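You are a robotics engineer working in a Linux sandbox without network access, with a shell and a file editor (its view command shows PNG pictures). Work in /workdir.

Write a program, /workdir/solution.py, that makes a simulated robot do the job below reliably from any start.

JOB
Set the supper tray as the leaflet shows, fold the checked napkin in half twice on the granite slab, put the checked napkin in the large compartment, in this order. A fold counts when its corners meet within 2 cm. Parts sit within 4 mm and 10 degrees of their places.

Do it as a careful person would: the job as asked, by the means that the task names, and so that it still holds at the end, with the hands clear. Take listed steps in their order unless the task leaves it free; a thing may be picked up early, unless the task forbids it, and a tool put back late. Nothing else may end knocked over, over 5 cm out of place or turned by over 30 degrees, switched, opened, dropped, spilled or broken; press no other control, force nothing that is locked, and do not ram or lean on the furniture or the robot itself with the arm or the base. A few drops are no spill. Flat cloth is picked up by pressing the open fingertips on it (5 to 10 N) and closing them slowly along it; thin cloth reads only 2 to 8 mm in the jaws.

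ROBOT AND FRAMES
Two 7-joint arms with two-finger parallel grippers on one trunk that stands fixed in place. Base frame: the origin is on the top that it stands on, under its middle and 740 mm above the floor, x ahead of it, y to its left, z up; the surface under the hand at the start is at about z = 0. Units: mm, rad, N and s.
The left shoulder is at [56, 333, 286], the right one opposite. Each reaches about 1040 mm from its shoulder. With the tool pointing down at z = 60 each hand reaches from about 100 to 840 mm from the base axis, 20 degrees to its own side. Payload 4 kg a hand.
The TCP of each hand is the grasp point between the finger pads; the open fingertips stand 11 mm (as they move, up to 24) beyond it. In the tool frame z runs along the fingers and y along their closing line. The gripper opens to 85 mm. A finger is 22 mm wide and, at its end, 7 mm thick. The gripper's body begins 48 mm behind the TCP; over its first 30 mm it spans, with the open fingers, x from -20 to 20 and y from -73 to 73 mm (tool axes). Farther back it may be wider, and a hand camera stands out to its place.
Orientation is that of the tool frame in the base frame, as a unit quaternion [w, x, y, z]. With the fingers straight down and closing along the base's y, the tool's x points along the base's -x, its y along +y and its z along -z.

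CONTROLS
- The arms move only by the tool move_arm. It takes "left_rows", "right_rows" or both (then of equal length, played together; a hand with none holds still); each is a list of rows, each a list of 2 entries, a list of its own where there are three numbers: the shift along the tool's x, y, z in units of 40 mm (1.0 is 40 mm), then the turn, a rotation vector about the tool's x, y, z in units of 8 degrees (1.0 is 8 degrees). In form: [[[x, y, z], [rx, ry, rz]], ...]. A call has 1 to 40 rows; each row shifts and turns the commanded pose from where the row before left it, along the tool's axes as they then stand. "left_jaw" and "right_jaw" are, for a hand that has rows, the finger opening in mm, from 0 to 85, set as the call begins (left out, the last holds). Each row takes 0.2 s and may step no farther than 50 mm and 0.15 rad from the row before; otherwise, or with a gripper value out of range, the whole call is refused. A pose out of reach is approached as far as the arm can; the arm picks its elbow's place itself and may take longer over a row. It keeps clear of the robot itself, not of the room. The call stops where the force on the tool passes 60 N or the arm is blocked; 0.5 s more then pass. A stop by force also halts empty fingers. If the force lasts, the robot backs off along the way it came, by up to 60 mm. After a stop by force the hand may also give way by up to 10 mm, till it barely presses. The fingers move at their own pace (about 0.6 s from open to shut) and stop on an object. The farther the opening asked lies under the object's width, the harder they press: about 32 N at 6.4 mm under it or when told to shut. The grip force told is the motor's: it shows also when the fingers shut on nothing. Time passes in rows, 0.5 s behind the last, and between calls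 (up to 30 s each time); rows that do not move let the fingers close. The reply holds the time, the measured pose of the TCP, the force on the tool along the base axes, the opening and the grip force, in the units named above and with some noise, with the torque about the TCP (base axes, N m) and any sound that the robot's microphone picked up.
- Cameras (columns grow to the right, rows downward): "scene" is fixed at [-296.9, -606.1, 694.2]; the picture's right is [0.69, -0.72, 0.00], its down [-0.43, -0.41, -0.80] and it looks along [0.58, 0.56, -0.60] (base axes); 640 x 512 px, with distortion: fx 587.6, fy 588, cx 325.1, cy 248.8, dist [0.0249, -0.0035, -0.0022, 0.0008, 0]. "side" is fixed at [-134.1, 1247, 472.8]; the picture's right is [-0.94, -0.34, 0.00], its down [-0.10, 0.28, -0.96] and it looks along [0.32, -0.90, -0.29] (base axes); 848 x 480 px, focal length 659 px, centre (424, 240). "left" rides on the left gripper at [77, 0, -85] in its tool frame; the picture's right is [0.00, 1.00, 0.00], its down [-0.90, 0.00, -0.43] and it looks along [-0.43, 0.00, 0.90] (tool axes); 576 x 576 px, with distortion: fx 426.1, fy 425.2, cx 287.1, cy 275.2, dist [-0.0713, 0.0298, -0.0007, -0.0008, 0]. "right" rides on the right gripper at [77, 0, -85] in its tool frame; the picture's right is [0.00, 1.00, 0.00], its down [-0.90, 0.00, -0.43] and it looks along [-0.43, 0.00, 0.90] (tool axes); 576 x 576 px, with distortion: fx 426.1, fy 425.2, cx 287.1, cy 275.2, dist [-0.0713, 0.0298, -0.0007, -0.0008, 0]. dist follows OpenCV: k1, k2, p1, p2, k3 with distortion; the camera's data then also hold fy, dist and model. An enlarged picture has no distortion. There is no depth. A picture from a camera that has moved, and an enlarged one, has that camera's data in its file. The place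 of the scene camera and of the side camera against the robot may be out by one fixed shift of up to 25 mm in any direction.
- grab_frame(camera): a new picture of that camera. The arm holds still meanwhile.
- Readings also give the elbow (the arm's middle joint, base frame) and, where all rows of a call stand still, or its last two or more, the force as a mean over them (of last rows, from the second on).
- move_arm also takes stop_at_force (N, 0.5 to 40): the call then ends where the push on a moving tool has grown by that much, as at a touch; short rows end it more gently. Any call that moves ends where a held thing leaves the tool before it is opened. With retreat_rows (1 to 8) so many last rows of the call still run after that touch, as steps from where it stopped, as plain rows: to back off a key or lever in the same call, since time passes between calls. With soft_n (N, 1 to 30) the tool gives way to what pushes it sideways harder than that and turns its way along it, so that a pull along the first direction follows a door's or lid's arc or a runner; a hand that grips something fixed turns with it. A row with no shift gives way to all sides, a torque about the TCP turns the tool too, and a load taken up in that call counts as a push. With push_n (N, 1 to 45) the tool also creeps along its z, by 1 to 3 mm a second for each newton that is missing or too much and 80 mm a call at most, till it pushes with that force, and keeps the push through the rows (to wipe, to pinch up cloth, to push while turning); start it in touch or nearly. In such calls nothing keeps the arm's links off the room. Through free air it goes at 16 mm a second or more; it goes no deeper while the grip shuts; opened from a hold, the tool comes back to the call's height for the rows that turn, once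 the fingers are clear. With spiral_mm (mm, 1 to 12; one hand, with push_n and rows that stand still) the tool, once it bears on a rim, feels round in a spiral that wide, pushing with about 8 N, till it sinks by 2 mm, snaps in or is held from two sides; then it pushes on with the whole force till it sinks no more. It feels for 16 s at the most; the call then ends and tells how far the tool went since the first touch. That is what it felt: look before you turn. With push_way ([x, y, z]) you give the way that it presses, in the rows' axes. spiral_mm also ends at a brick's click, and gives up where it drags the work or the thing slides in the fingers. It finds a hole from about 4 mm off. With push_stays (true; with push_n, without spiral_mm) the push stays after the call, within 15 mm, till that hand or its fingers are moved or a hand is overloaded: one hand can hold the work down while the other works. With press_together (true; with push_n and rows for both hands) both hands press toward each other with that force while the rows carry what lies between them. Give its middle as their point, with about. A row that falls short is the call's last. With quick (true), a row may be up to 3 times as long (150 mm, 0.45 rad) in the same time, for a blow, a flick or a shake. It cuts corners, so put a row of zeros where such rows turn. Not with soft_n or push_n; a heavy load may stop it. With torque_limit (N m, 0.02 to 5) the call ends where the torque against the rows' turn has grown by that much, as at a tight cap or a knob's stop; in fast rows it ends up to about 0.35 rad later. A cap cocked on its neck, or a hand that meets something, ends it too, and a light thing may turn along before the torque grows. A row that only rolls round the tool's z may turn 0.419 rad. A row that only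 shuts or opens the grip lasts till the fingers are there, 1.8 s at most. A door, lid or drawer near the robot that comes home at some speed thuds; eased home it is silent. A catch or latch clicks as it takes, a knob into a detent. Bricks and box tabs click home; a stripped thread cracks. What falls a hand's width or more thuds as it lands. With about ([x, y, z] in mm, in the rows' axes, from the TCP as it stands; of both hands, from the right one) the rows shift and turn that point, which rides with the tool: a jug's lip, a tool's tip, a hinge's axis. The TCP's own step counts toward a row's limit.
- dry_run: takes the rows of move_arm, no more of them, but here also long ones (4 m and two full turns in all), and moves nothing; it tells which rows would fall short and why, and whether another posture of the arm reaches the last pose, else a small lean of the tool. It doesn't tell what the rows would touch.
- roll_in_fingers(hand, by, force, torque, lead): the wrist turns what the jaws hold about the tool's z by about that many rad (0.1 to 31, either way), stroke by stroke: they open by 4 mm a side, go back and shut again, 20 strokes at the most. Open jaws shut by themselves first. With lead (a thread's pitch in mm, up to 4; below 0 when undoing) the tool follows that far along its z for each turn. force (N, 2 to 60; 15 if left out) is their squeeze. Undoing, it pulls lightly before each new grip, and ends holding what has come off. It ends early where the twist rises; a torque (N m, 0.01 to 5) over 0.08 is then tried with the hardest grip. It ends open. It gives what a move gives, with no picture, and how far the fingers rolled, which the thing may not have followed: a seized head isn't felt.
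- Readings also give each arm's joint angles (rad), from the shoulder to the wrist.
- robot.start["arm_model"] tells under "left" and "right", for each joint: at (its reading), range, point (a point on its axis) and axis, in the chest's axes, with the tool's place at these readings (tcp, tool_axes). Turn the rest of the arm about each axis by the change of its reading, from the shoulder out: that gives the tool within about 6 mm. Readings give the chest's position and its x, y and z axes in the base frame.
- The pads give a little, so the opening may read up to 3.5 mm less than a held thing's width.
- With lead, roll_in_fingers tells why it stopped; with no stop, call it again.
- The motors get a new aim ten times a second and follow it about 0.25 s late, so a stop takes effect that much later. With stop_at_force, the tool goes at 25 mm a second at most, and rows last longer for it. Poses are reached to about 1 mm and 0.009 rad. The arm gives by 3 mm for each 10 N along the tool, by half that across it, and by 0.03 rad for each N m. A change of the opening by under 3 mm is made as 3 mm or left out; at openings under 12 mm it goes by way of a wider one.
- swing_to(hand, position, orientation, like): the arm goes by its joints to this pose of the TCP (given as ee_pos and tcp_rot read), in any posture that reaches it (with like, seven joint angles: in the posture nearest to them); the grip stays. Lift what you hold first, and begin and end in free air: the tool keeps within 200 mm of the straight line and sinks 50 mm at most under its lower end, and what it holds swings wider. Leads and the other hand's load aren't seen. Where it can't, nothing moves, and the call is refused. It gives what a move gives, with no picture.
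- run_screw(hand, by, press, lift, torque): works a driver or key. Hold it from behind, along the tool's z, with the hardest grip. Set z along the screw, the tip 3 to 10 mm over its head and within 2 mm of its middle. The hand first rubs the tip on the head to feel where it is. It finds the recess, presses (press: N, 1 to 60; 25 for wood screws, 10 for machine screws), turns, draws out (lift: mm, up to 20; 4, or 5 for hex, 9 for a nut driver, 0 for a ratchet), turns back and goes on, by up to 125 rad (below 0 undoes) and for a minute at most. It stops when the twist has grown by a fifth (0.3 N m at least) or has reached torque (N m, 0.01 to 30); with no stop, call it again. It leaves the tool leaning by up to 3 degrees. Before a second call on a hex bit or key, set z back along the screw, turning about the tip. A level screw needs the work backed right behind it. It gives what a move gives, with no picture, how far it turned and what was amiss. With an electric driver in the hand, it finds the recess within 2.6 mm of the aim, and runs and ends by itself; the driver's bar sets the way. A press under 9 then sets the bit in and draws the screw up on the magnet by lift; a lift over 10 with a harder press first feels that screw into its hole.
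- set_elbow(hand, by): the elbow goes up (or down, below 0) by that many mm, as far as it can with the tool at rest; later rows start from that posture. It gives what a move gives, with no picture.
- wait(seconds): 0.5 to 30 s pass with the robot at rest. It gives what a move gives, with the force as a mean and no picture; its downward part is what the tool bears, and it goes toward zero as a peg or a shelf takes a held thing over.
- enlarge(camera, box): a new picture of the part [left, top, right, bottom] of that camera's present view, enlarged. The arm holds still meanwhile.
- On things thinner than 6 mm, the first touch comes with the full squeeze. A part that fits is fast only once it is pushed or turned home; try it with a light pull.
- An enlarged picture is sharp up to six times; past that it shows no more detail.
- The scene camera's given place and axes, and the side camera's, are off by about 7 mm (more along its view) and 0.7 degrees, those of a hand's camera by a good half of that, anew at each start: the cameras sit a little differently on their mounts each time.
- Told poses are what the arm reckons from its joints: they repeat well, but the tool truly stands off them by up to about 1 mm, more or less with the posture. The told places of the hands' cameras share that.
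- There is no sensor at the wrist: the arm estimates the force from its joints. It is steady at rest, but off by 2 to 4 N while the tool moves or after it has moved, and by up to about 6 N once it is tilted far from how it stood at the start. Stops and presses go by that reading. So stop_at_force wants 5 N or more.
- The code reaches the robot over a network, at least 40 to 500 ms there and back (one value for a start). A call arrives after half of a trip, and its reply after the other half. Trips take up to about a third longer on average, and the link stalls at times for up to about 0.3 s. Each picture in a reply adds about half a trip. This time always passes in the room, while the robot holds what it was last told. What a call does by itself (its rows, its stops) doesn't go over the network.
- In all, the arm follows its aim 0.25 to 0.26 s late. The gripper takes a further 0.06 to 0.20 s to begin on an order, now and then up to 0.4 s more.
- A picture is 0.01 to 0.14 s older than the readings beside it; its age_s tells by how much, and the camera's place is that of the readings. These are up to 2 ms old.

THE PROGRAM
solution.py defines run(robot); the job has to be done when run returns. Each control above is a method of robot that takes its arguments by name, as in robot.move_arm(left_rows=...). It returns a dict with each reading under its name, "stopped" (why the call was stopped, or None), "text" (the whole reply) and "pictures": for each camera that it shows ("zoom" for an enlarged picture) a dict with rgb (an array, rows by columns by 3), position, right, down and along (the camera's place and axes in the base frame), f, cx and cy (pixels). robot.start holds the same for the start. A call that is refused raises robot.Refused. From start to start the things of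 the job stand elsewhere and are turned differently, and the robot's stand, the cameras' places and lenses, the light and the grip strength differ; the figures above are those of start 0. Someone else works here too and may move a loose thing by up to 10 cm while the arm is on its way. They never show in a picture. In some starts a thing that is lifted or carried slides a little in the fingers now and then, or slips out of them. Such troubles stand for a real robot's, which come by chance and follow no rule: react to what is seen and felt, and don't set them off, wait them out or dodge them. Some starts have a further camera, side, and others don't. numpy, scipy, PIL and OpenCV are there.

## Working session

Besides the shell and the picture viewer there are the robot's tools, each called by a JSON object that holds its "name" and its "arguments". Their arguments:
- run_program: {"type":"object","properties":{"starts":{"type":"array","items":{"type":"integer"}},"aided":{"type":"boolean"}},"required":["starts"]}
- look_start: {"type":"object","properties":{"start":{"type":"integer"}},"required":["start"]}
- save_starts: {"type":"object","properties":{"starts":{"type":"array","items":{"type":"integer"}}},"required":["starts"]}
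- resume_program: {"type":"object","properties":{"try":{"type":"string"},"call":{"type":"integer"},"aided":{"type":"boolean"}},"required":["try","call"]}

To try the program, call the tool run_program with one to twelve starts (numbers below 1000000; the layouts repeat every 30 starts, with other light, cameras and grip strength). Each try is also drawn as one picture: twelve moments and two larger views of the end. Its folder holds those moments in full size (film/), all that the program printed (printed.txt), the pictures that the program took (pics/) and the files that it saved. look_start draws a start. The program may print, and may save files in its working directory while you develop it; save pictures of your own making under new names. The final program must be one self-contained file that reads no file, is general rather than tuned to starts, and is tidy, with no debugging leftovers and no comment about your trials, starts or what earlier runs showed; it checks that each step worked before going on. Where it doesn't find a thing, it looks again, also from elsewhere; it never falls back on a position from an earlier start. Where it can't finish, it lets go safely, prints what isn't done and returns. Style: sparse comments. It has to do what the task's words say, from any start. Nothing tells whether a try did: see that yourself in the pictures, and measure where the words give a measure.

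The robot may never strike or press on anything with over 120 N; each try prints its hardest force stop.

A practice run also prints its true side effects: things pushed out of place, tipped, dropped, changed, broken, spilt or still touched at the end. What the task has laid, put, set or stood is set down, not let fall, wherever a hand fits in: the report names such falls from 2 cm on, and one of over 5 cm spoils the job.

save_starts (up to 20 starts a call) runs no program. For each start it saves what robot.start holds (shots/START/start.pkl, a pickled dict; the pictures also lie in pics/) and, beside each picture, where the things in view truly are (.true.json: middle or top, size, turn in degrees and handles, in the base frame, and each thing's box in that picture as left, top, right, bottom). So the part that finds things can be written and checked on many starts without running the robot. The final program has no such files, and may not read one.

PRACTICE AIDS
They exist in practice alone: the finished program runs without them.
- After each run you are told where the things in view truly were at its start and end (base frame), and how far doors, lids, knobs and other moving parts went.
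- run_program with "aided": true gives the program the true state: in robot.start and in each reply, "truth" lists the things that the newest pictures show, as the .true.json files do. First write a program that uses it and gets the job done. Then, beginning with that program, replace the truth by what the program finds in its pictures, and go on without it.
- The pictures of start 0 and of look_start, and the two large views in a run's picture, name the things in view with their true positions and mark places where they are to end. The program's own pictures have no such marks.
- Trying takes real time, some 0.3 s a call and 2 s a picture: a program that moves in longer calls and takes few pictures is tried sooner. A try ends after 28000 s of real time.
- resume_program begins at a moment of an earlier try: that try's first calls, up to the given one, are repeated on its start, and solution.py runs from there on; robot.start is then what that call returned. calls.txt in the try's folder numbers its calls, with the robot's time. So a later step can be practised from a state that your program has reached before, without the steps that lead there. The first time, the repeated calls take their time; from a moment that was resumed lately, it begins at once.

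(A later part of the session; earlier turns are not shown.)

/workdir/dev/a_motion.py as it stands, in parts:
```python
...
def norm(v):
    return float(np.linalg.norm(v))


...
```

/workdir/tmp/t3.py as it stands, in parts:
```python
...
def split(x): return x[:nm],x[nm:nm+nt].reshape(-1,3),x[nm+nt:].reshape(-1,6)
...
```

{"name": "run_program", "arguments": {"starts": [100021,100053,100103,100110,100142,100183,100207,100236,100264,100301,100328,100355]}}

```text
start 100021: the program ran to its end; ended at 412 s after 52 calls; force stops 0; side effects: none; picture: runs/052_start100021/film.png
truly, at the start (base frame, mm): soup cup middle [119.0, -215.0, 34.0], turned -61.0 degrees; soup cup cover middle [304.0, -238.0, 17.0], turned -103.0 degrees; salt pot middle [503.0, -54.0, 27.0], turned 155.0 degrees; pepper pot middle [505.0, -152.0, 27.0], turned -71.0 degrees; relish dish middle [434.0, -202.0, 16.0], turned -82.0 degrees; beech soup spoon middle [233.0, -122.0, 7.0], turned -121.0 degrees; checked napkin middle [371.0, -806.0, 8.0], its own corners [[209.0, -634.0, 9.0], [202.0, -958.0, 9.0], [525.0, -972.0, 9.0], [532.0, -648.0, 9.0]], 100% lying open; granite slab top [371.0, -806.0, 8.0], turned -91.0 degrees; large compartment top [301.0, -404.0, 6.0], turned -91.0 degrees; empanada middle [422.0, 59.0, 23.0], turned -88.0 degrees; empanada middle [340.0, 60.0, 23.0], turned -97.0 degrees; walnut board middle [340.0, 60.0, 6.0], turned -91.0 degrees; supper tray middle [357.0, -435.0, 9.0], turned -91.0 degrees; white pizza box right front ear middle [468.0, 249.0, 2.0], turned to -0.0 degrees (shut 90.0, open 0.0); leaflet middle [646.0, -390.0, 133.0], turned -91.0 degrees; empanada middle [258.0, 61.0, 23.0], turned -86.0 degrees
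truly, at the end (base frame, mm): soup cup middle [68.0, -166.0, 34.0], turned -59.0 degrees; soup cup cover middle [304.0, -238.0, 17.0], turned -103.0 degrees; salt pot middle [503.0, -54.0, 27.0], turned 155.0 degrees; pepper pot middle [505.0, -152.0, 27.0], turned -71.0 degrees; relish dish middle [434.0, -202.0, 16.0], turned -82.0 degrees; beech soup spoon middle [233.0, -122.0, 7.0], turned -121.0 degrees; checked napkin middle [371.0, -806.0, 8.0], its own corners [[209.0, -634.0, 9.0], [202.0, -958.0, 9.0], [525.0, -972.0, 9.0], [532.0, -648.0, 9.0]], 100% lying open; granite slab top [371.0, -806.0, 8.0], turned -91.0 degrees; large compartment top [301.0, -404.0, 6.0], turned -91.0 degrees
truly, parts that move: white pizza box right front ear turns from 90 (shut) to 0 (open) degrees: -0 at the start, -0 to -0 on the way, -0 at the end; white pizza box inner wall turns from 90 (shut) to 0 (open) degrees: 0 at the start, 0 to 0 on the way, 0 at the end; white pizza box wall top turns from 90 (shut) to 0 (open) degrees: -0 at the start, -0 to -0 on the way, -0 at the end; white pizza box left front ear turns from 90 (shut) to 0 (open) degrees: -0 at the start, -0 to -0 on the way, -0 at the end
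Stopped: no way to take the cup to its place. Not done: set the cup, set the cover, set the dish, set the salt, set the pepper, set the spoon, check the tray, fold the napkin, fold it again, put it in the large compartment

start 100053: the program ran to its end; ended at 466 s after 201 calls; force stops 0; side effects: none; picture: runs/052_start100053/film.png
truly, at the start (base frame, mm): soup cup middle [98.0, -72.0, 34.0], turned -141.0 degrees; soup cup cover middle [260.0, -11.0, 17.0], turned -125.0 degrees; salt pot middle [429.0, 120.0, 27.0], turned 133.0 degrees; pepper pot middle [475.0, 150.0, 27.0], turned -144.0 degrees; relish dish middle [401.0, -43.0, 16.0], turned -117.0 degrees; beech soup spoon middle [228.0, 78.0, 7.0], turned -80.0 degrees; checked napkin middle [371.0, -594.0, 8.0], its own corners [[209.0, -422.0, 9.0], [202.0, -746.0, 9.0], [525.0, -759.0, 9.0], [532.0, -436.0, 9.0]], 100% lying open; granite slab top [371.0, -593.0, 8.0], turned -91.0 degrees; large compartment top [301.0, -192.0, 6.0], turned -91.0 degrees; leaflet middle [646.0, -178.0, 133.0], turned -91.0 degrees; supper tray middle [357.0, -223.0, 9.0], turned -91.0 degrees
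truly, at the end (base frame, mm): soup cup middle [464.0, -136.0, 40.0], turned -167.0 degrees; soup cup cover middle [464.0, -137.0, 84.0], turned -126.0 degrees; salt pot middle [442.0, -281.0, 33.0], turned 149.0 degrees; pepper pot middle [483.0, -329.0, 33.0], turned 149.0 degrees; relish dish middle [462.0, -219.0, 22.0], turned -147.0 degrees; beech soup spoon middle [294.0, -328.0, 13.0], turned -91.0 degrees; checked napkin middle [236.0, -658.0, 13.0], its own corners [[165.0, -567.0, 9.0], [161.0, -587.0, 10.0], [162.0, -582.0, 10.0], [169.0, -571.0, 8.0]], 27% lying open; granite slab top [371.0, -593.0, 8.0], turned -91.0 degrees; large compartment top [301.0, -192.0, 6.0], turned -91.0 degrees; white pizza box left back ear middle [241.0, 707.0, 2.0], turned to 0.0 degrees (shut 90.0, open 0.0)
truly, parts that move: white pizza box left back ear turns from 90 (shut) to 0 (open) degrees: 0 at the start, 0 to 0 on the way, 0 at the end; white pizza box inner wall turns from 90 (shut) to 0 (open) degrees: 0 at the start, 0 to 0 on the way, 0 at the end; white pizza box wall top turns from 90 (shut) to 0 (open) degrees: -0 at the start, -0 to -0 on the way, -0 at the end; white pizza box right front ear turns from 90 (shut) to 0 (open) degrees: -0 at the start, -0 to -0 on the way, -0 at the end
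Stopped: the napkin is out of reach. Not done: put it in the large compartment

start 100103: the program ran to its end; ended at 333 s after 130 calls; force stops 0; side effects: none; picture: runs/052_start100103/film.png
truly, at the start (base frame, mm): soup cup middle [100.0, 68.0, 34.0], turned -82.0 degrees; soup cup cover middle [263.0, 34.0, 17.0], turned -61.0 degrees; salt pot middle [514.0, 137.0, 27.0], turned 87.0 degrees; pepper pot middle [450.0, 173.0, 27.0], turned 61.0 degrees; relish dish middle [419.0, 83.0, 16.0], turned -73.0 degrees; beech soup spoon middle [273.0, 144.0, 7.0], turned -67.0 degrees; checked napkin middle [371.0, -524.0, 8.0], its own corners [[209.0, -352.0, 9.0], [202.0, -675.0, 9.0], [525.0, -689.0, 9.0], [532.0, -365.0, 9.0]], 100% lying open; granite slab top [371.0, -523.0, 8.0], turned -91.0 degrees; large compartment top [301.0, -122.0, 6.0], turned -91.0 degrees; leaflet middle [646.0, -107.0, 133.0], turned -91.0 degrees; supper tray middle [357.0, -152.0, 9.0], turned -91.0 degrees
truly, at the end (base frame, mm): soup cup middle [457.0, -87.0, 40.0], turned -101.0 degrees; soup cup cover middle [457.0, -87.0, 84.0], turned -87.0 degrees; salt pot middle [444.0, -233.0, 33.0], turned 27.0 degrees; pepper pot middle [420.0, 11.0, 14.0], turned -129.0 degrees; relish dish middle [460.0, -169.0, 22.0], turned -90.0 degrees; beech soup spoon middle [273.0, 144.0, 7.0], turned -67.0 degrees; checked napkin middle [371.0, -524.0, 8.0], its own corners [[209.0, -352.0, 9.0], [202.0, -675.0, 9.0], [525.0, -689.0, 9.0], [532.0, -365.0, 9.0]], 100% lying open; granite slab top [371.0, -523.0, 8.0], turned -91.0 degrees; large compartment top [297.0, -151.0, 6.0], turned -88.0 degrees
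truly, parts that move: white pizza box inner wall turns from 90 (shut) to 0 (open) degrees: 0 at the start, 0 to 0 on the way, 0 at the end
Stopped: no way to take the pepper to its place. Not done: set the pepper, set the spoon, check the tray, fold the napkin, fold it again, put it in the large compartment

start 100110: the program ran to its end; ended at 632 s after 229 calls; force stops 0; side effects: none; picture: runs/052_start100110/film.png
truly, at the start (base frame, mm): soup cup middle [277.0, 378.0, 34.0], turned -109.0 degrees; soup cup cover middle [344.0, 318.0, 17.0], turned -93.0 degrees; salt pot middle [447.0, 454.0, 27.0], turned 125.0 degrees; pepper pot middle [530.0, 531.0, 27.0], turned -140.0 degrees; relish dish middle [460.0, 334.0, 16.0], turned -91.0 degrees; beech soup spoon middle [193.0, 418.0, 7.0], turned -59.0 degrees; checked napkin middle [371.0, -241.0, 8.0], its own corners [[209.0, -69.0, 9.0], [202.0, -392.0, 9.0], [525.0, -406.0, 9.0], [532.0, -82.0, 9.0]], 100% lying open; granite slab top [371.0, -240.0, 8.0], turned -91.0 degrees; large compartment top [301.0, 161.0, 6.0], turned -91.0 degrees; leaflet middle [646.0, 176.0, 133.0], turned -91.0 degrees; supper tray middle [357.0, 130.0, 9.0], turned -91.0 degrees; empanada middle [422.0, 624.0, 23.0], turned -88.0 degrees; empanada middle [340.0, 626.0, 23.0], turned -97.0 degrees; walnut board middle [340.0, 626.0, 6.0], turned -91.0 degrees; empanada middle [258.0, 627.0, 23.0], turned -86.0 degrees
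truly, at the end (base frame, mm): soup cup middle [464.0, 217.0, 40.0], turned -140.0 degrees; soup cup cover middle [464.0, 218.0, 84.0], turned -94.0 degrees; salt pot middle [442.0, 72.0, 33.0], turned 31.0 degrees; pepper pot middle [482.0, 24.0, 33.0], turned 29.0 degrees; relish dish middle [462.0, 133.0, 22.0], turned -121.0 degrees; beech soup spoon middle [297.0, 39.0, 14.0], turned -92.0 degrees; checked napkin middle [371.0, -241.0, 8.0], its own corners [[209.0, -69.0, 9.0], [202.0, -392.0, 9.0], [525.0, -406.0, 9.0], [532.0, -82.0, 9.0]], 100% lying open; granite slab top [371.0, -240.0, 8.0], turned -91.0 degrees; large compartment top [301.0, 161.0, 6.0], turned -91.0 degrees
truly, parts that move: white pizza box inner wall turns from 90 (shut) to 0 (open) degrees: 0 at the start, 0 to 0 on the way, 0 at the end; white pizza box wall top turns from 90 (shut) to 0 (open) degrees: -0 at the start, -0 to -0 on the way, -0 at the end; white pizza box right front ear turns from 90 (shut) to 0 (open) degrees: -0 at the start, -0 to -0 on the way, -0 at the end; white pizza box left front ear turns from 90 (shut) to 0 (open) degrees: -0 at the start, -0 to -0 on the way, -0 at the end
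Stopped: the spoon doesn't sit in its place. Not done: set the spoon, check the tray, fold the napkin, fold it again, put it in the large compartment

start 100142: the program ran to its end; ended at 665 s after 257 calls; force stops 0; side effects: none; picture: runs/052_start100142/film.png
truly, at the start (base frame, mm): soup cup middle [270.0, 428.0, 34.0], turned -118.0 degrees; soup cup cover middle [388.0, 401.0, 17.0], turned -88.0 degrees; salt pot middle [488.0, 572.0, 27.0], turned 119.0 degrees; pepper pot middle [584.0, 579.0, 27.0], turned -162.0 degrees; relish dish middle [500.0, 486.0, 16.0], turned -52.0 degrees; beech soup spoon middle [170.0, 454.0, 7.0], turned -52.0 degrees; checked napkin middle [371.0, -170.0, 8.0], its own corners [[209.0, 2.0, 9.0], [202.0, -322.0, 9.0], [525.0, -335.0, 9.0], [532.0, -12.0, 9.0]], 100% lying open; granite slab top [371.0, -169.0, 8.0], turned -91.0 degrees; large compartment top [301.0, 232.0, 6.0], turned -91.0 degrees; empanada middle [422.0, 695.0, 23.0], turned -88.0 degrees; supper tray middle [357.0, 201.0, 9.0], turned -91.0 degrees; empanada middle [340.0, 696.0, 23.0], turned -97.0 degrees; walnut board middle [340.0, 696.0, 6.0], turned -91.0 degrees; leaflet middle [646.0, 247.0, 133.0], turned -91.0 degrees; empanada middle [258.0, 698.0, 23.0], turned -86.0 degrees
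truly, at the end (base frame, mm): soup cup middle [462.0, 289.0, 40.0], turned -117.0 degrees; soup cup cover middle [462.0, 290.0, 84.0], turned -117.0 degrees; salt pot middle [442.0, 143.0, 33.0], turned 30.0 degrees; pepper pot middle [482.0, 95.0, 33.0], turned 148.0 degrees; relish dish middle [461.0, 206.0, 22.0], turned -76.0 degrees; beech soup spoon middle [295.0, 95.0, 13.0], turned -91.0 degrees; checked napkin middle [304.0, 239.0, 10.0], its own corners [[384.0, 162.0, 9.0], [377.0, 166.0, 8.0], [380.0, 161.0, 7.0], [384.0, 167.0, 7.0]], 27% lying open; granite slab top [371.0, -169.0, 8.0], turned -91.0 degrees; large compartment top [300.0, 232.0, 6.0], turned -91.0 degrees; empanada middle [258.0, 698.0, 23.0], turned -86.0 degrees
truly, parts that move: white pizza box inner wall turns from 90 (shut) to 0 (open) degrees: 0 at the start, 0 to 0 on the way, 0 at the end; white pizza box wall top turns from 90 (shut) to 0 (open) degrees: -0 at the start, -0 to -0 on the way, -0 at the end; white pizza box right front ear turns from 90 (shut) to 0 (open) degrees: -0 at the start, -0 to -0 on the way, -0 at the end; white pizza box left front ear turns from 90 (shut) to 0 (open) degrees: -0 at the start, -0 to -0 on the way, -0 at the end; white pizza box front wall turns from 90 (shut) to 0 (open) degrees: -0 at the start, -0 to -0 on the way, -0 at the end
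The tray is set and the folded napkin lies in it.

start 100183: the program ran to its end; ended at 614 s after 260 calls; force stops 0; side effects: none; picture: runs/052_start100183/film.png
truly, at the start (base frame, mm): soup cup middle [270.0, 349.0, 34.0], turned -82.0 degrees; soup cup cover middle [416.0, 380.0, 17.0], turned -92.0 degrees; salt pot middle [472.0, 497.0, 27.0], turned 49.0 degrees; pepper pot middle [510.0, 434.0, 27.0], turned -59.0 degrees; relish dish middle [536.0, 542.0, 16.0], turned -54.0 degrees; beech soup spoon middle [328.0, 483.0, 7.0], turned -88.0 degrees; checked napkin middle [407.0, -205.0, 8.0], its own corners [[244.0, -33.0, 9.0], [237.0, -357.0, 9.0], [560.0, -370.0, 9.0], [567.0, -47.0, 9.0]], 100% lying open; granite slab top [406.0, -205.0, 8.0], turned -91.0 degrees; large compartment top [336.0, 197.0, 6.0], turned -91.0 degrees; supper tray middle [392.0, 166.0, 9.0], turned -91.0 degrees; leaflet middle [682.0, 233.0, 133.0], turned -91.0 degrees; empanada middle [457.0, 660.0, 23.0], turned -88.0 degrees; empanada middle [375.0, 661.0, 23.0], turned -97.0 degrees; walnut board middle [375.0, 661.0, 6.0], turned -91.0 degrees; empanada middle [293.0, 662.0, 23.0], turned -86.0 degrees
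truly, at the end (base frame, mm): soup cup middle [498.0, 251.0, 40.0], turned -112.0 degrees; soup cup cover middle [498.0, 250.0, 84.0], turned -125.0 degrees; salt pot middle [477.0, 107.0, 33.0], turned 29.0 degrees; pepper pot middle [517.0, 59.0, 33.0], turned -89.0 degrees; relish dish middle [497.0, 169.0, 22.0], turned -54.0 degrees; beech soup spoon middle [330.0, 58.0, 13.0], turned -91.0 degrees; checked napkin middle [336.0, 179.0, 12.0], its own corners [[415.0, 103.0, 7.0], [408.0, 102.0, 7.0], [406.0, 100.0, 7.0], [360.0, 145.0, 7.0]], 27% lying open; granite slab top [406.0, -205.0, 8.0], turned -91.0 degrees; large compartment top [336.0, 196.0, 6.0], turned -91.0 degrees
truly, parts that move: white pizza box inner wall turns from 90 (shut) to 0 (open) degrees: 0 at the start, 0 to 0 on the way, 0 at the end; white pizza box right front ear turns from 90 (shut) to 0 (open) degrees: -0 at the start, -0 to -0 on the way, -0 at the end; white pizza box wall top turns from 90 (shut) to 0 (open) degrees: -0 at the start, -0 to -0 on the way, -0 at the end; white pizza box front wall turns from 90 (shut) to 0 (open) degrees: -0 at the start, -0 to -0 on the way, -0 at the end
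The tray is set and the folded napkin lies in it.

start 100207: the program ran to its end; ended at 604 s after 252 calls; force stops 0; side effects: none; picture: runs/052_start100207/film.png
truly, at the start (base frame, mm): soup cup middle [195.0, 393.0, 34.0], turned -91.0 degrees; soup cup cover middle [359.0, 448.0, 17.0], turned -61.0 degrees; salt pot middle [471.0, 526.0, 27.0], turned -104.0 degrees; pepper pot middle [545.0, 609.0, 27.0], turned -119.0 degrees; relish dish middle [511.0, 457.0, 16.0], turned -95.0 degrees; beech soup spoon middle [264.0, 553.0, 7.0], turned -97.0 degrees; checked napkin middle [407.0, -135.0, 8.0], its own corners [[244.0, 37.0, 9.0], [237.0, -286.0, 9.0], [560.0, -300.0, 9.0], [567.0, 24.0, 9.0]], 100% lying open; granite slab top [406.0, -134.0, 8.0], turned -91.0 degrees; large compartment top [336.0, 267.0, 6.0], turned -91.0 degrees; supper tray middle [392.0, 236.0, 9.0], turned -91.0 degrees; leaflet middle [682.0, 282.0, 133.0], turned -91.0 degrees; empanada middle [457.0, 730.0, 23.0], turned -88.0 degrees; empanada middle [375.0, 732.0, 23.0], turned -97.0 degrees; walnut board middle [375.0, 732.0, 6.0], turned -91.0 degrees
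truly, at the end (base frame, mm): soup cup middle [495.0, 323.0, 40.0], turned -121.0 degrees; soup cup cover middle [496.0, 323.0, 84.0], turned -95.0 degrees; salt pot middle [474.0, 177.0, 33.0], turned -90.0 degrees; pepper pot middle [516.0, 132.0, 33.0], turned 149.0 degrees; relish dish middle [495.0, 242.0, 22.0], turned -125.0 degrees; beech soup spoon middle [328.0, 129.0, 13.0], turned -90.0 degrees; checked napkin middle [334.0, 261.0, 11.0], its own corners [[419.0, 192.0, 8.0], [414.0, 194.0, 8.0], [416.0, 187.0, 7.0], [405.0, 185.0, 7.0]], 27% lying open; granite slab top [406.0, -134.0, 8.0], turned -91.0 degrees; large compartment top [333.0, 267.0, 6.0], turned -90.0 degrees
truly, parts that move: white pizza box inner wall turns from 90 (shut) to 0 (open) degrees: 0 at the start, 0 to 0 on the way, 0 at the end; white pizza box right front ear turns from 90 (shut) to 0 (open) degrees: -0 at the start, -0 to -0 on the way, -0 at the end; white pizza box wall top turns from 90 (shut) to 0 (open) degrees: -0 at the start, -0 to -0 on the way, -0 at the end; white pizza box left front ear turns from 90 (shut) to 0 (open) degrees: -0 at the start, -0 to -0 on the way, -0 at the end
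The tray is set and the folded napkin lies in it.

start 100236: the program ran to its end; ended at 593 s after 224 calls; force stops 0; side effects: none; picture: runs/052_start100236/film.png
truly, at the start (base frame, mm): soup cup middle [106.0, -219.0, 34.0], turned -32.0 degrees; soup cup cover middle [248.0, -190.0, 17.0], turned -114.0 degrees; salt pot middle [501.0, -48.0, 27.0], turned 130.0 degrees; pepper pot middle [455.0, -117.0, 27.0], turned -36.0 degrees; relish dish middle [396.0, -270.0, 16.0], turned -95.0 degrees; beech soup spoon middle [216.0, -116.0, 7.0], turned -87.0 degrees; checked napkin middle [371.0, -806.0, 8.0], its own corners [[209.0, -634.0, 9.0], [202.0, -958.0, 9.0], [525.0, -972.0, 9.0], [532.0, -648.0, 9.0]], 100% lying open; granite slab top [371.0, -806.0, 8.0], turned -91.0 degrees; large compartment top [301.0, -404.0, 6.0], turned -91.0 degrees; empanada middle [422.0, 59.0, 23.0], turned -88.0 degrees; supper tray middle [357.0, -435.0, 9.0], turned -91.0 degrees; empanada middle [340.0, 60.0, 23.0], turned -97.0 degrees; walnut board middle [340.0, 60.0, 6.0], turned -91.0 degrees; leaflet middle [646.0, -390.0, 133.0], turned -91.0 degrees; empanada middle [258.0, 61.0, 23.0], turned -86.0 degrees; white pizza box right front ear middle [468.0, 249.0, 2.0], turned to -0.0 degrees (shut 90.0, open 0.0)
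truly, at the end (base frame, mm): soup cup middle [464.0, -350.0, 40.0], turned -58.0 degrees; soup cup cover middle [464.0, -350.0, 84.0], turned -115.0 degrees; salt pot middle [442.0, -496.0, 33.0], turned 32.0 degrees; pepper pot middle [482.0, -542.0, 33.0], turned -91.0 degrees; relish dish middle [461.0, -432.0, 22.0], turned -114.0 degrees; beech soup spoon middle [295.0, -543.0, 13.0], turned -91.0 degrees; checked napkin middle [284.0, -402.0, 15.0], its own corners [[223.0, -489.0, 8.0], [224.0, -481.0, 9.0], [218.0, -476.0, 9.0], [228.0, -481.0, 7.0]], 25% lying open; granite slab top [371.0, -806.0, 8.0], turned -91.0 degrees; large compartment top [301.0, -405.0, 6.0], turned -91.0 degrees
truly, parts that move: white pizza box right front ear turns from 90 (shut) to 0 (open) degrees: -0 at the start, -0 to -0 on the way, -0 at the end; white pizza box inner wall turns from 90 (shut) to 0 (open) degrees: 0 at the start, 0 to 0 on the way, 0 at the end; white pizza box wall top turns from 90 (shut) to 0 (open) degrees: -0 at the start, -0 to -0 on the way, -0 at the end; white pizza box left front ear turns from 90 (shut) to 0 (open) degrees: -0 at the start, -0 to -0 on the way, -0 at the end
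The tray is set and the folded napkin lies in it.

start 100264: the program ran to its end; ended at 446 s after 213 calls; force stops 0; side effects: none; picture: runs/052_start100264/film.png
truly, at the start (base frame, mm): soup cup middle [143.0, 6.0, 34.0], turned -72.0 degrees; soup cup cover middle [373.0, -22.0, 17.0], turned -105.0 degrees; salt pot middle [442.0, 121.0, 27.0], turned -176.0 degrees; pepper pot middle [480.0, 65.0, 27.0], turned 71.0 degrees; relish dish middle [505.0, 169.0, 16.0], turned 58.0 degrees; beech soup spoon middle [283.0, 100.0, 7.0], turned -77.0 degrees; checked napkin middle [371.0, -594.0, 8.0], its own corners [[209.0, -422.0, 9.0], [202.0, -746.0, 9.0], [525.0, -759.0, 9.0], [532.0, -436.0, 9.0]], 100% lying open; granite slab top [371.0, -593.0, 8.0], turned -91.0 degrees; large compartment top [301.0, -192.0, 6.0], turned -91.0 degrees; supper tray middle [357.0, -223.0, 9.0], turned -91.0 degrees; leaflet middle [646.0, -178.0, 133.0], turned -91.0 degrees; empanada middle [422.0, 271.0, 23.0], turned -88.0 degrees; empanada middle [340.0, 272.0, 23.0], turned -97.0 degrees; walnut board middle [340.0, 272.0, 6.0], turned -91.0 degrees; empanada middle [258.0, 273.0, 23.0], turned -86.0 degrees
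truly, at the end (base frame, mm): soup cup middle [464.0, -138.0, 40.0], turned -100.0 degrees; soup cup cover middle [463.0, -138.0, 84.0], turned -111.0 degrees; salt pot middle [442.0, -284.0, 33.0], turned 149.0 degrees; pepper pot middle [483.0, -329.0, 33.0], turned 29.0 degrees; relish dish middle [463.0, -220.0, 22.0], turned 57.0 degrees; beech soup spoon middle [295.0, -329.0, 13.0], turned -91.0 degrees; checked napkin middle [236.0, -654.0, 11.0], its own corners [[158.0, -573.0, 5.0], [161.0, -573.0, 9.0], [166.0, -571.0, 10.0], [159.0, -587.0, 5.0]], 28% lying open; granite slab top [371.0, -593.0, 8.0], turned -91.0 degrees; large compartment top [301.0, -192.0, 6.0], turned -91.0 degrees
truly, parts that move: white pizza box inner wall turns from 90 (shut) to 0 (open) degrees: 0 at the start, 0 to 0 on the way, 0 at the end; white pizza box right front ear turns from 90 (shut) to 0 (open) degrees: -0 at the start, -0 to -0 on the way, -0 at the end; white pizza box wall top turns from 90 (shut) to 0 (open) degrees: -0 at the start, -0 to -0 on the way, -0 at the end; white pizza box front wall turns from 90 (shut) to 0 (open) degrees: -0 at the start, -0 to -0 on the way, -0 at the end
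Stopped: the napkin is out of reach. Not done: put it in the large compartment

start 100301: the program ran to its end; ended at 671 s after 284 calls; force stops 0; side effects: none; picture: runs/052_start100301/film.png
truly, at the start (base frame, mm): soup cup middle [253.0, 339.0, 34.0], turned -119.0 degrees; soup cup cover middle [339.0, 319.0, 17.0], turned -109.0 degrees; salt pot middle [505.0, 434.0, 27.0], turned -8.0 degrees; pepper pot middle [489.0, 507.0, 27.0], turned -145.0 degrees; relish dish middle [418.0, 375.0, 16.0], turned -66.0 degrees; beech soup spoon middle [153.0, 444.0, 7.0], turned -118.0 degrees; checked napkin middle [371.0, -241.0, 8.0], its own corners [[209.0, -69.0, 9.0], [202.0, -392.0, 9.0], [525.0, -406.0, 9.0], [532.0, -82.0, 9.0]], 100% lying open; granite slab top [371.0, -240.0, 8.0], turned -91.0 degrees; large compartment top [301.0, 161.0, 6.0], turned -91.0 degrees; leaflet middle [646.0, 176.0, 133.0], turned -91.0 degrees; supper tray middle [357.0, 130.0, 9.0], turned -91.0 degrees; empanada middle [422.0, 624.0, 23.0], turned -88.0 degrees; empanada middle [340.0, 626.0, 23.0], turned -97.0 degrees; walnut board middle [340.0, 626.0, 6.0], turned -91.0 degrees
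truly, at the end (base frame, mm): soup cup middle [462.0, 217.0, 40.0], turned -152.0 degrees; soup cup cover middle [461.0, 218.0, 84.0], turned -109.0 degrees; salt pot middle [443.0, 72.0, 33.0], turned -91.0 degrees; pepper pot middle [483.0, 24.0, 33.0], turned 30.0 degrees; relish dish middle [462.0, 135.0, 22.0], turned -62.0 degrees; beech soup spoon middle [296.0, 25.0, 13.0], turned -91.0 degrees; checked napkin middle [304.0, 148.0, 12.0], its own corners [[384.0, 74.0, 7.0], [378.0, 73.0, 7.0], [372.0, 74.0, 7.0], [351.0, 106.0, 6.0]], 26% lying open; granite slab top [371.0, -240.0, 8.0], turned -91.0 degrees; large compartment top [301.0, 161.0, 6.0], turned -91.0 degrees
truly, parts that move: white pizza box inner wall turns from 90 (shut) to 0 (open) degrees: 0 at the start, 0 to 0 on the way, 0 at the end; white pizza box right front ear turns from 90 (shut) to 0 (open) degrees: -0 at the start, -0 to -0 on the way, -0 at the end; white pizza box wall top turns from 90 (shut) to 0 (open) degrees: -0 at the start, -0 to -0 on the way, -0 at the end; white pizza box left front ear turns from 90 (shut) to 0 (open) degrees: -0 at the start, -0 to -0 on the way, -0 at the end; white pizza box front wall turns from 90 (shut) to 0 (open) degrees: -0 at the start, -0 to -0 on the way, -0 at the end
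The tray is set and the folded napkin lies in it.

start 100328: the program ran to its end; ended at 545 s after 225 calls; force stops 0; side effects: none; picture: runs/052_start100328/film.png
truly, at the start (base frame, mm): soup cup middle [174.0, 412.0, 34.0], turned -91.0 degrees; soup cup cover middle [348.0, 394.0, 17.0], turned -99.0 degrees; salt pot middle [452.0, 499.0, 27.0], turned -144.0 degrees; pepper pot middle [536.0, 554.0, 27.0], turned -92.0 degrees; relish dish middle [460.0, 404.0, 16.0], turned -91.0 degrees; beech soup spoon middle [333.0, 525.0, 7.0], turned -67.0 degrees; checked napkin middle [371.0, -170.0, 8.0], its own corners [[209.0, 2.0, 9.0], [202.0, -322.0, 9.0], [525.0, -335.0, 9.0], [532.0, -12.0, 9.0]], 100% lying open; granite slab top [371.0, -169.0, 8.0], turned -91.0 degrees; large compartment top [301.0, 232.0, 6.0], turned -91.0 degrees; leaflet middle [646.0, 247.0, 133.0], turned -91.0 degrees; empanada middle [422.0, 695.0, 23.0], turned -88.0 degrees; supper tray middle [357.0, 201.0, 9.0], turned -91.0 degrees; empanada middle [340.0, 696.0, 23.0], turned -97.0 degrees; walnut board middle [340.0, 696.0, 6.0], turned -91.0 degrees; empanada middle [258.0, 698.0, 23.0], turned -86.0 degrees
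truly, at the end (base frame, mm): soup cup middle [462.0, 286.0, 40.0], turned -86.0 degrees; soup cup cover middle [461.0, 286.0, 84.0], turned -128.0 degrees; salt pot middle [442.0, 139.0, 33.0], turned 30.0 degrees; pepper pot middle [482.0, 94.0, 33.0], turned -93.0 degrees; relish dish middle [462.0, 203.0, 22.0], turned -87.0 degrees; beech soup spoon middle [295.0, 91.0, 13.0], turned -91.0 degrees; checked napkin middle [307.0, 237.0, 9.0], its own corners [[388.0, 159.0, 9.0], [381.0, 163.0, 9.0], [379.0, 158.0, 7.0], [384.0, 162.0, 7.0]], 27% lying open; granite slab top [371.0, -169.0, 8.0], turned -91.0 degrees; large compartment top [300.0, 230.0, 6.0], turned -91.0 degrees; empanada middle [258.0, 698.0, 23.0], turned -86.0 degrees
truly, parts that move: white pizza box inner wall turns from 90 (shut) to 0 (open) degrees: 0 at the start, 0 to 0 on the way, 0 at the end; white pizza box left front ear turns from 90 (shut) to 0 (open) degrees: -0 at the start, -0 to -0 on the way, -0 at the end; white pizza box right front ear turns from 90 (shut) to 0 (open) degrees: -0 at the start, -0 to -0 on the way, -0 at the end; white pizza box wall top turns from 90 (shut) to 0 (open) degrees: -0 at the start, -0 to -0 on the way, -0 at the end; white pizza box front wall turns from 90 (shut) to 0 (open) degrees: -0 at the start, -0 to -0 on the way, -0 at the end
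The tray is set and the folded napkin lies in it.

start 100355: the program ran to its end; ended at 539 s after 252 calls; force stops 0; side effects: none; picture: runs/052_start100355/film.png
truly, at the start (base frame, mm): soup cup middle [110.0, -59.0, 34.0], turned 23.0 degrees; soup cup cover middle [252.0, 16.0, 17.0], turned -70.0 degrees; salt pot middle [445.0, 111.0, 27.0], turned 111.0 degrees; pepper pot middle [484.0, 57.0, 27.0], turned -123.0 degrees; relish dish middle [511.0, 169.0, 16.0], turned 139.0 degrees; beech soup spoon middle [249.0, 84.0, 7.0], turned -122.0 degrees; checked napkin middle [371.0, -594.0, 8.0], its own corners [[209.0, -422.0, 9.0], [202.0, -746.0, 9.0], [525.0, -759.0, 9.0], [532.0, -436.0, 9.0]], 100% lying open; granite slab top [371.0, -593.0, 8.0], turned -91.0 degrees; large compartment top [301.0, -192.0, 6.0], turned -91.0 degrees; supper tray middle [357.0, -223.0, 9.0], turned -91.0 degrees; leaflet middle [646.0, -178.0, 133.0], turned -91.0 degrees
truly, at the end (base frame, mm): soup cup middle [463.0, -138.0, 40.0], turned -5.0 degrees; soup cup cover middle [463.0, -139.0, 84.0], turned -63.0 degrees; salt pot middle [442.0, -285.0, 33.0], turned 29.0 degrees; pepper pot middle [483.0, -331.0, 33.0], turned 150.0 degrees; relish dish middle [462.0, -222.0, 22.0], turned 136.0 degrees; beech soup spoon middle [295.0, -332.0, 13.0], turned -90.0 degrees; checked napkin middle [237.0, -659.0, 12.0], its own corners [[155.0, -579.0, 8.0], [160.0, -585.0, 10.0], [159.0, -588.0, 10.0], [163.0, -584.0, 8.0]], 28% lying open; granite slab top [371.0, -593.0, 8.0], turned -91.0 degrees; large compartment top [300.0, -196.0, 6.0], turned -90.0 degrees
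truly, parts that move: white pizza box inner wall turns from 90 (shut) to 0 (open) degrees: 0 at the start, 0 to 0 on the way, 0 at the end; white pizza box wall top turns from 90 (shut) to 0 (open) degrees: -0 at the start, -0 to -0 on the way, -0 at the end; white pizza box right front ear turns from 90 (shut) to 0 (open) degrees: -0 at the start, -0 to -0 on the way, -0 at the end
Stopped: the napkin is out of reach. Not done: put it in the large compartment
```

View /workdir/runs/052_start100183/film.png

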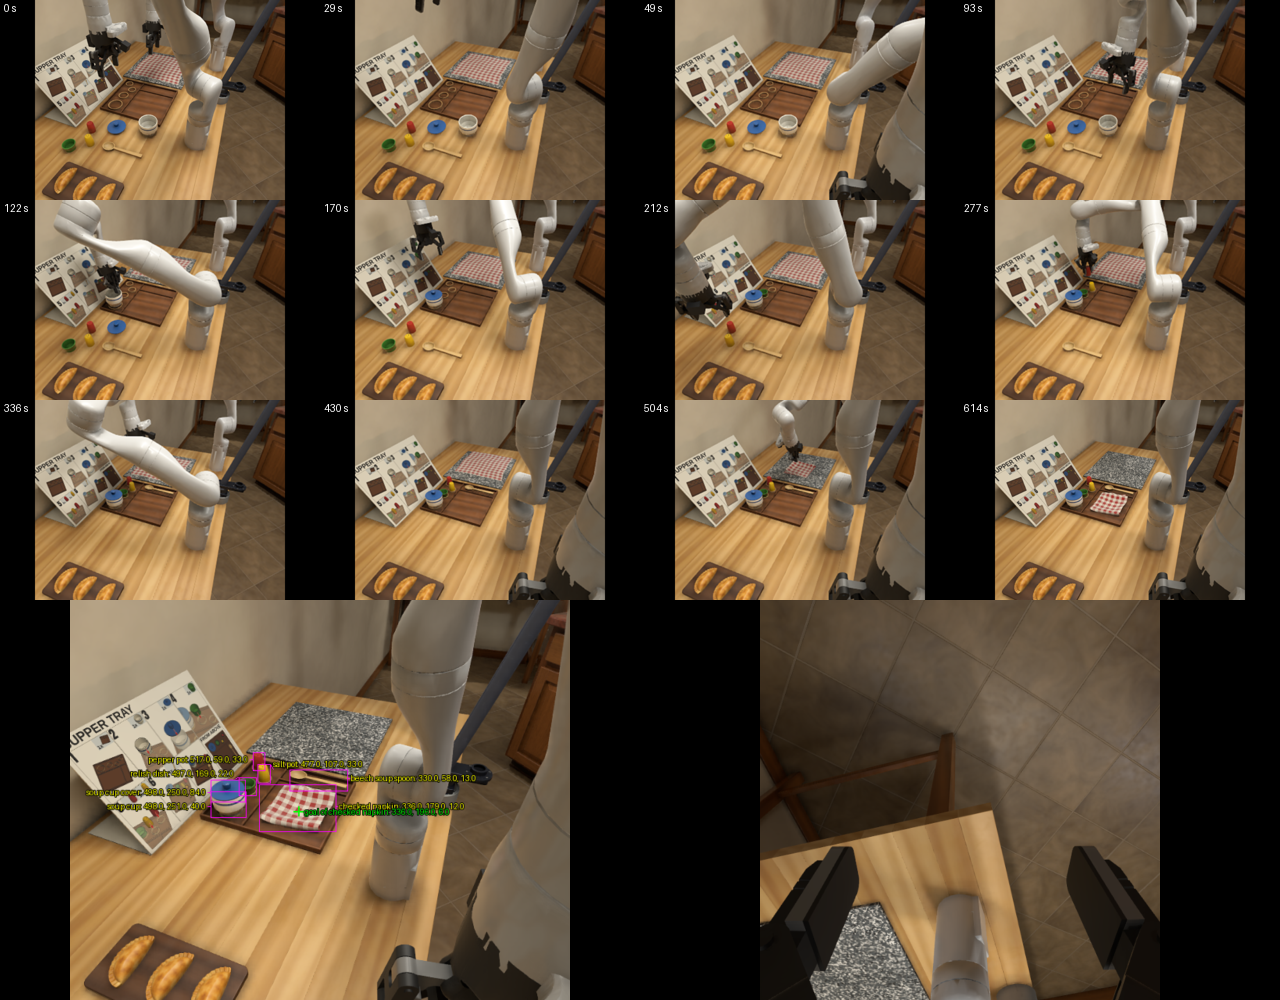

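```bash
cd /workdir; for s in 100183 100301 100110 100103; do ls runs/052_start$s/pics/*.png | sed 's,.*/,,' | tr '\n' ' '; echo; done; cat tmp/mont.py; cat runs/052_start100183/pics/$(ls runs/052_start100183/pics | tail -2 | head -1) | head -c 600
```

```text
000_left.png 000_right.png 000_scene.png 000_side.png 009_left.png 012_left.png 014_left.png 018_right.png 024_right.png 026_right.png 032_left.png 034_left.png 037_left.png 040_left.png 045_left.png 049_left.png 052_left.png 060_left.png 062_left.png 067_left.png 070_left.png 074_left.png 081_left.png 083_left.png 087_left.png 090_left.png 094_left.png 100_left.png 103_left.png 105_left.png 108_left.png 112_left.png 118_left.png 121_left.png 124_left.png 127_left.png 129_left.png 132_left.png 136_left.png 145_left.png 147_left.png 151_left.png 155_left.png 158_left.png 165_left.png 167_left.png 169_left.png 171_left.png 173_left.png 178_left.png 181_left.png 184_left.png 191_left.png 193_left.png 198_right.png 200_right.png 202_right.png 204_right.png 212_right.png 224_right.png 231_right.png 239_right.png 241_right.png 251_right.png 253_right.png 263_right.png 270_right.png 277_right.png 285_right.png 296_right.png 
000_left.png 000_right.png 000_scene.png 000_side.png 006_left.png 008_left.png 011_left.png 018_right.png 020_right.png 023_right.png 029_left.png 031_left.png 034_left.png 037_left.png 040_left.png 043_left.png 047_left.png 055_left.png 057_left.png 060_left.png 063_left.png 067_left.png 074_left.png 076_left.png 079_left.png 082_left.png 086_left.png 093_left.png 095_left.png 097_left.png 101_left.png 105_left.png 111_left.png 114_left.png 119_left.png 122_left.png 127_left.png 137_left.png 139_left.png 153_left.png 167_left.png 180_left.png 194_left.png 196_left.png 199_left.png 203_left.png 209_left.png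 211_left.png 213_left.png 215_left.png 217_left.png 222_right.png 224_right.png 226_right.png 228_right.png 236_right.png 248_right.png 255_right.png 263_right.png 265_right.png 274_right.png 276_right.png 284_right.png 291_right.png 299_right.png 306_right.png 313_right.png 324_right.png 
000_left.png 000_right.png 000_scene.png 000_side.png 009_left.png 012_left.png 014_left.png 018_right.png 021_right.png 023_right.png 029_left.png 031_left.png 034_left.png 037_left.png 040_left.png 043_left.png 048_left.png 055_left.png 058_left.png 063_left.png 066_left.png 070_left.png 077_left.png 079_left.png 083_left.png 086_left.png 090_left.png 097_left.png 099_left.png 104_left.png 107_left.png 111_left.png 117_left.png 120_left.png 125_left.png 128_left.png 133_left.png 142_left.png 144_left.png 149_left.png 152_left.png 162_left.png 165_left.png 170_left.png 172_left.png 178_left.png 184_right.png 186_right.png 188_right.png 190_right.png 199_left.png 205_right.png 214_left.png 216_left.png 221_left.png 223_left.png 229_left.png 234_right.png 235_right.png 244_left.png 250_right.png 259_left.png 263_left.png 
000_left.png 000_right.png 000_scene.png 000_side.png 005_left.png 007_left.png 010_left.png 014_right.png 016_right.png 019_right.png 022_right.png 024_right.png 027_right.png 030_right.png 035_right.png 036_right.png 040_right.png 044_right.png 051_right.png 054_right.png 058_right.png 059_right.png 062_right.png 066_right.png 073_right.png 076_right.png 078_right.png 082_right.png 086_right.png 093_right.png 095_right.png 097_right.png 101_right.png 106_right.png 113_right.png 115_right.png 118_right.png 121_right.png 128_right.png 130_right.png 132_right.png 135_right.png 138_right.png 140_right.png 142_right.png 145_right.png 147_right.png 149_right.png 152_right.png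 154_right.png 156_right.png 159_right.png 
import sys,cv2,numpy as np
def mont(files,out,cols,scale=1.0,labels=None):
    ims=[cv2.imread(f) if isinstance(f,str) else f for f in files]
    ims=[cv2.resize(i,None,fx=scale,fy=scale,interpolation=cv2.INTER_AREA if scale<1 else cv2.INTER_CUBIC) for i in ims]
    h=max(i.shape[0] for i in ims);w=max(i.shape[1] for i in ims)
    rows=(len(ims)+cols-1)//cols
    M=np.zeros((rows*h,cols*w,3),np.uint8)
    for k,i in enumerate(ims):
        i=i.copy()
        if labels: cv2.putText(i,str(labels[k]),(4,18),0,0.6,(0,255,0),2)
        M[k//cols*h:k//cols*h+i.shape[0],k%cols*w:k%cols*w+i.shape[1]]=i
    cv2.imwrite(out,M)
if __name__=='__main__':
    out,cols,scale=sys.argv[1],int(sys.argv[2]),float(sys.argv[3])
    fs=sys.argv[4:]
    mont(fs,out,cols,scale,[f.split('/')[-1][:-4] for f in fs])
{"position": [336.0, 196.0, 339.8], "right": [-0.0169, -0.9998, -0.005], "down": [-0.9786, 0.0155, 0.2052], "along": [-0.2051, 0.0083, -0.9787], "f": 426.1, "cx": 287.1, "cy": 275.2, "fy": 425.2, "dist": [-0.0713, 0.0298, -0.0007, -0.0008, 0], "model": "radial", "age_s": 0.11}
```

```bash
cd /workdir; a=runs/052_start100183/pics; b=runs/052_start100301/pics; python tmp/mont.py tmp/m1.png 4 0.7 $a/{263,277,285,296}_right.png $b/{284,306,313,324}_right.png; tail -32 runs/052_start100183/calls.txt | tr '\n' ';'
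```

```text
229 545.4 s move_arm;230 546.6 s move_arm;231 548.6 s move_arm;232 549.6 s move_arm;233 552.3 s move_arm;234 552.5 s grab_frame;235 555.5 s move_arm;236 556.7 s move_arm;237 558.0 s move_arm;238 559.4 s move_arm;239 560.4 s move_arm;240 563.1 s move_arm;241 563.2 s grab_frame;242 566.2 s move_arm;243 567.5 s move_arm;244 568.7 s move_arm;245 570.1 s move_arm;246 571.1 s move_arm;247 573.8 s move_arm;248 573.9 s grab_frame;249 578.6 s move_arm;250 580.2 s move_arm;251 584.5 s move_arm;252 585.7 s move_arm;253 594.3 s move_arm;254 597.7 s move_arm;255 599.2 s move_arm;256 600.6 s move_arm;257 603.5 s move_arm;258 603.6 s grab_frame;259 612.5 s move_arm;260 614.3 s move_arm;
```

View /workdir/tmp/m1.png

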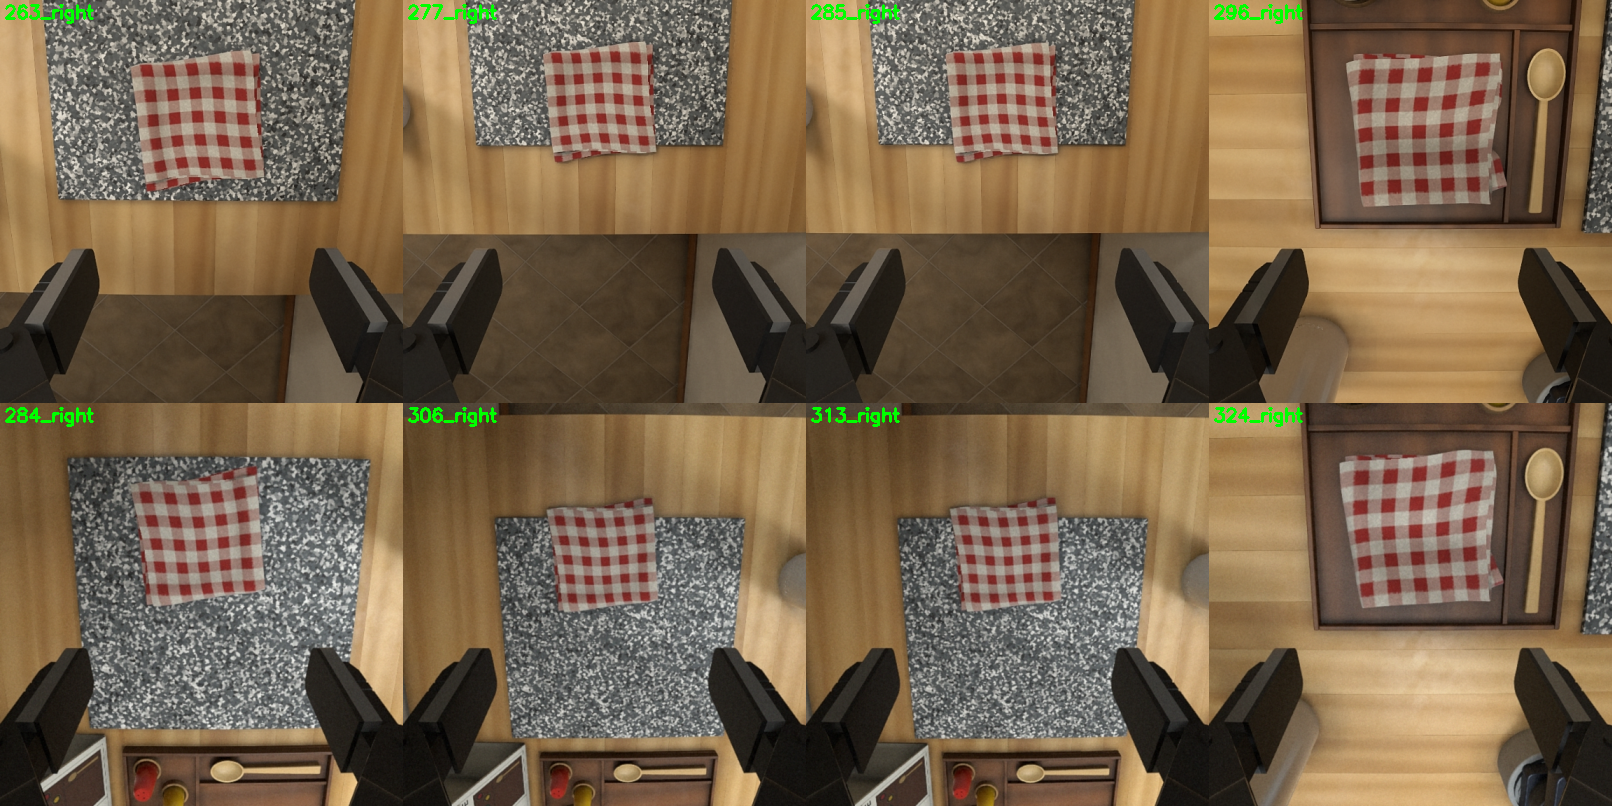

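```bash
cd /workdir; cat tmp/tr.py; python - <<'EOF'
import json,glob,numpy as np
for d in sorted(glob.glob('runs/05[01]_*')):
    R=[json.loads(l) for l in open(d+'/rec.jsonl')]; V=[l.strip()[12:] for l in open(d+'/log.txt') if l.startswith('LOC variant {')]
    seq=[];cur=[];n=0
    for r in R:
        if r['kind']=='before3': cur=[]
        K=np.array(r['K']); 
        if r['kind'] in('before3','shut3','up','mid','held3','end'): cur.append((r['kind'],K))
        if r['kind']=='end':
            dev=[int(np.linalg.norm(K[3]-K[:3].mean(0))) for k,K in cur]; z=[int(K[3][2]-K[:3,2].mean()) for k,K in cur]
            if max(dev)>25: print(d[-5:],int(d.split('start')[1])%30,V[n] if n<len(V) else '',dev,z)
            n+=1
EOF
```

```text
import sys, glob, re
for d in sorted(glob.glob(f'/workdir/runs/{sys.argv[1]}_*')):
    out = ''
    for l in open(d + '/log.txt'):
        if not l.startswith('LOC'): continue
        l = l[4:].strip().replace(', ', ',').replace("'", '').replace(': ', ':'); w = l.split()
        if w[0] == 'variant': out += ('\n   ' if '{' in l else d[-5:] + ' ') + w[1] + ' '
        elif w[0] in ('one', 'two'): out += l.split(' {')[0] + ' | '
        elif w[0] == 'shut2': out += re.search(r'gap:([\d.]+)', l).group(1) + ' | '
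        elif w[0] == 'before3': out += 'j' + re.search(r'jut:(\S+\])', l).group(1) + ' '
        elif w[0] == 'shut3': out += 'g' + re.search(r'gap:([\d.]+)', l).group(1) + ' '
        elif w[0] in ('up', 'mid', 'held3') and 'sp' in w: out += w[w.index('sp') + 1] + ' '
        elif w[0] == 'end': out += '| ' + l.split(' {')[0] + ' ' + re.search(r'size:(\S+\])', l).group(1)
        elif w[0] in ('trouble', 'dbg'): out += l[:80] + ' '
    print(out)
12601 1  [2, 11, 28, 12, 3] [-1, -8, -5, -10, -1]
12642 12  [3, 8, 212, 31, 30] [-2, -8, -187, -13, 0]
12665 5  [4, 14, 195, 124, 122] [-1, -13, -179, -14, -2]
12669 9  [2, 11, 11, 72, 72] [-1, -9, -4, -18, -5]
12673 13  [10, 11, 14, 89, 91] [-1, -10, -13, -13, 0]
12960 0 {'L': 0, 'g3': 70} [6, 7, 12, 17, 34, 19, 12, 11, 5] [-1, -7, -7, -9, -15, -12, -11, -11, -1]
12961 1 {'L': 0, 'g3': 70} [4, 14, 23, 35, 58, 25, 10, 12, 5] [-2, -13, -9, -13, -25, -17, -10, -12, -1]
12963 3 {'L': 0, 'g3': 70} [10, 33, 9] [-1, -32, -1]
12963 3 {'L': 1, 'g3': 70} [9, 28, 8] [-2, -28, -1]
12963 3 {'L': 2, 'g3': 62} [8, 26, 7] [-2, -26, -1]
12992 2 {'L': 1, 'g3': 70} [6, 10, 52, 62, 71, 59, 11, 13, 12, 7] [-1, -10, -16, -23, -27, -25, -8, -13, -12, -1]
12992 2 {'L': 2, 'g3': 62} [8, 14, 26, 32, 44, 34, 34, 17, 19, 12] [0, -14, -15, -20, -25, -26, -31, -17, -19, 0]
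12992 2 {'L': 0, 'g3': 70} [12, 20, 22, 31, 45, 44, 16, 15, 12] [0, -20, -14, -21, -25, -31, -16, -15, 0]
12994 4 {'L': 0, 'g3': 70} [10, 11, 20, 19, 26, 18, 11, 15, 9] [-2, -7, -7, -11, -13, -11, -8, -13, -1]
12996 6 {'L': 1, 'g3': 70} [8, 15, 19, 17, 40, 27, 12, 14, 13, 10] [-2, -9, -6, -5, -10, -8, -6, -10, -10, -1]
12996 6 {'L': 2, 'g3': 62} [11, 31, 8] [-2, -31, -1]
13025 5 {'L': 0, 'g3': 70} [11, 28, 209, 214, 161, 76, 77, 83, 94] [-1, -12, -195, -193, -152, -56, -27, -12, -4]
13033 13 {'L': 1, 'g3': 70} [11, 14, 12, 12, 12, 28, 22, 15, 15, 11] [0, -4, -5, -4, -5, -9, -7, -7, -8, 0]
13057 7 {'L': 2, 'g3': 62} [10, 13, 14, 23, 32, 27, 16, 14, 14, 10] [0, -11, -11, -15, -20, -20, -16, -13, -13, -1]
13057 7 {'L': 0, 'g3': 70} [10, 13, 23, 26, 31, 25, 16, 17, 14] [0, -12, -16, -20, -22, -21, -15, -17, 0]
13057 7 {'L': 1, 'g3': 70} [13, 20, 79, 69, 75, 42, 34, 22, 19, 14] [0, -18, -40, -37, -39, -25, -30, -21, -15, 0]
13057 7 {'L': 1, 'g3': 55} [14, 24, 210, 206, 160, 106, 115, 115, 118, 131] [2, -24, -190, -200, -158, -81, -48, -27, -20, 1]
13062 12 {'L': 0, 'g3': 70} [6, 14, 15, 207, 222, 170, 59, 55, 57, 57] [-1, -14, -15, -189, -192, -155, -49, -30, -18, -6]
13073 23 {'L': 2, 'g3': 62} [9, 9, 17, 22, 36, 22, 16, 12, 14, 7] [-1, -8, -9, -12, -17, -16, -15, -12, -14, -1]
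13073 23 {'L': 0, 'g3': 70} [7, 9, 9, 18, 27, 33, 7, 9, 6] [-2, -8, -7, -10, -14, -19, -6, -9, 0]
```

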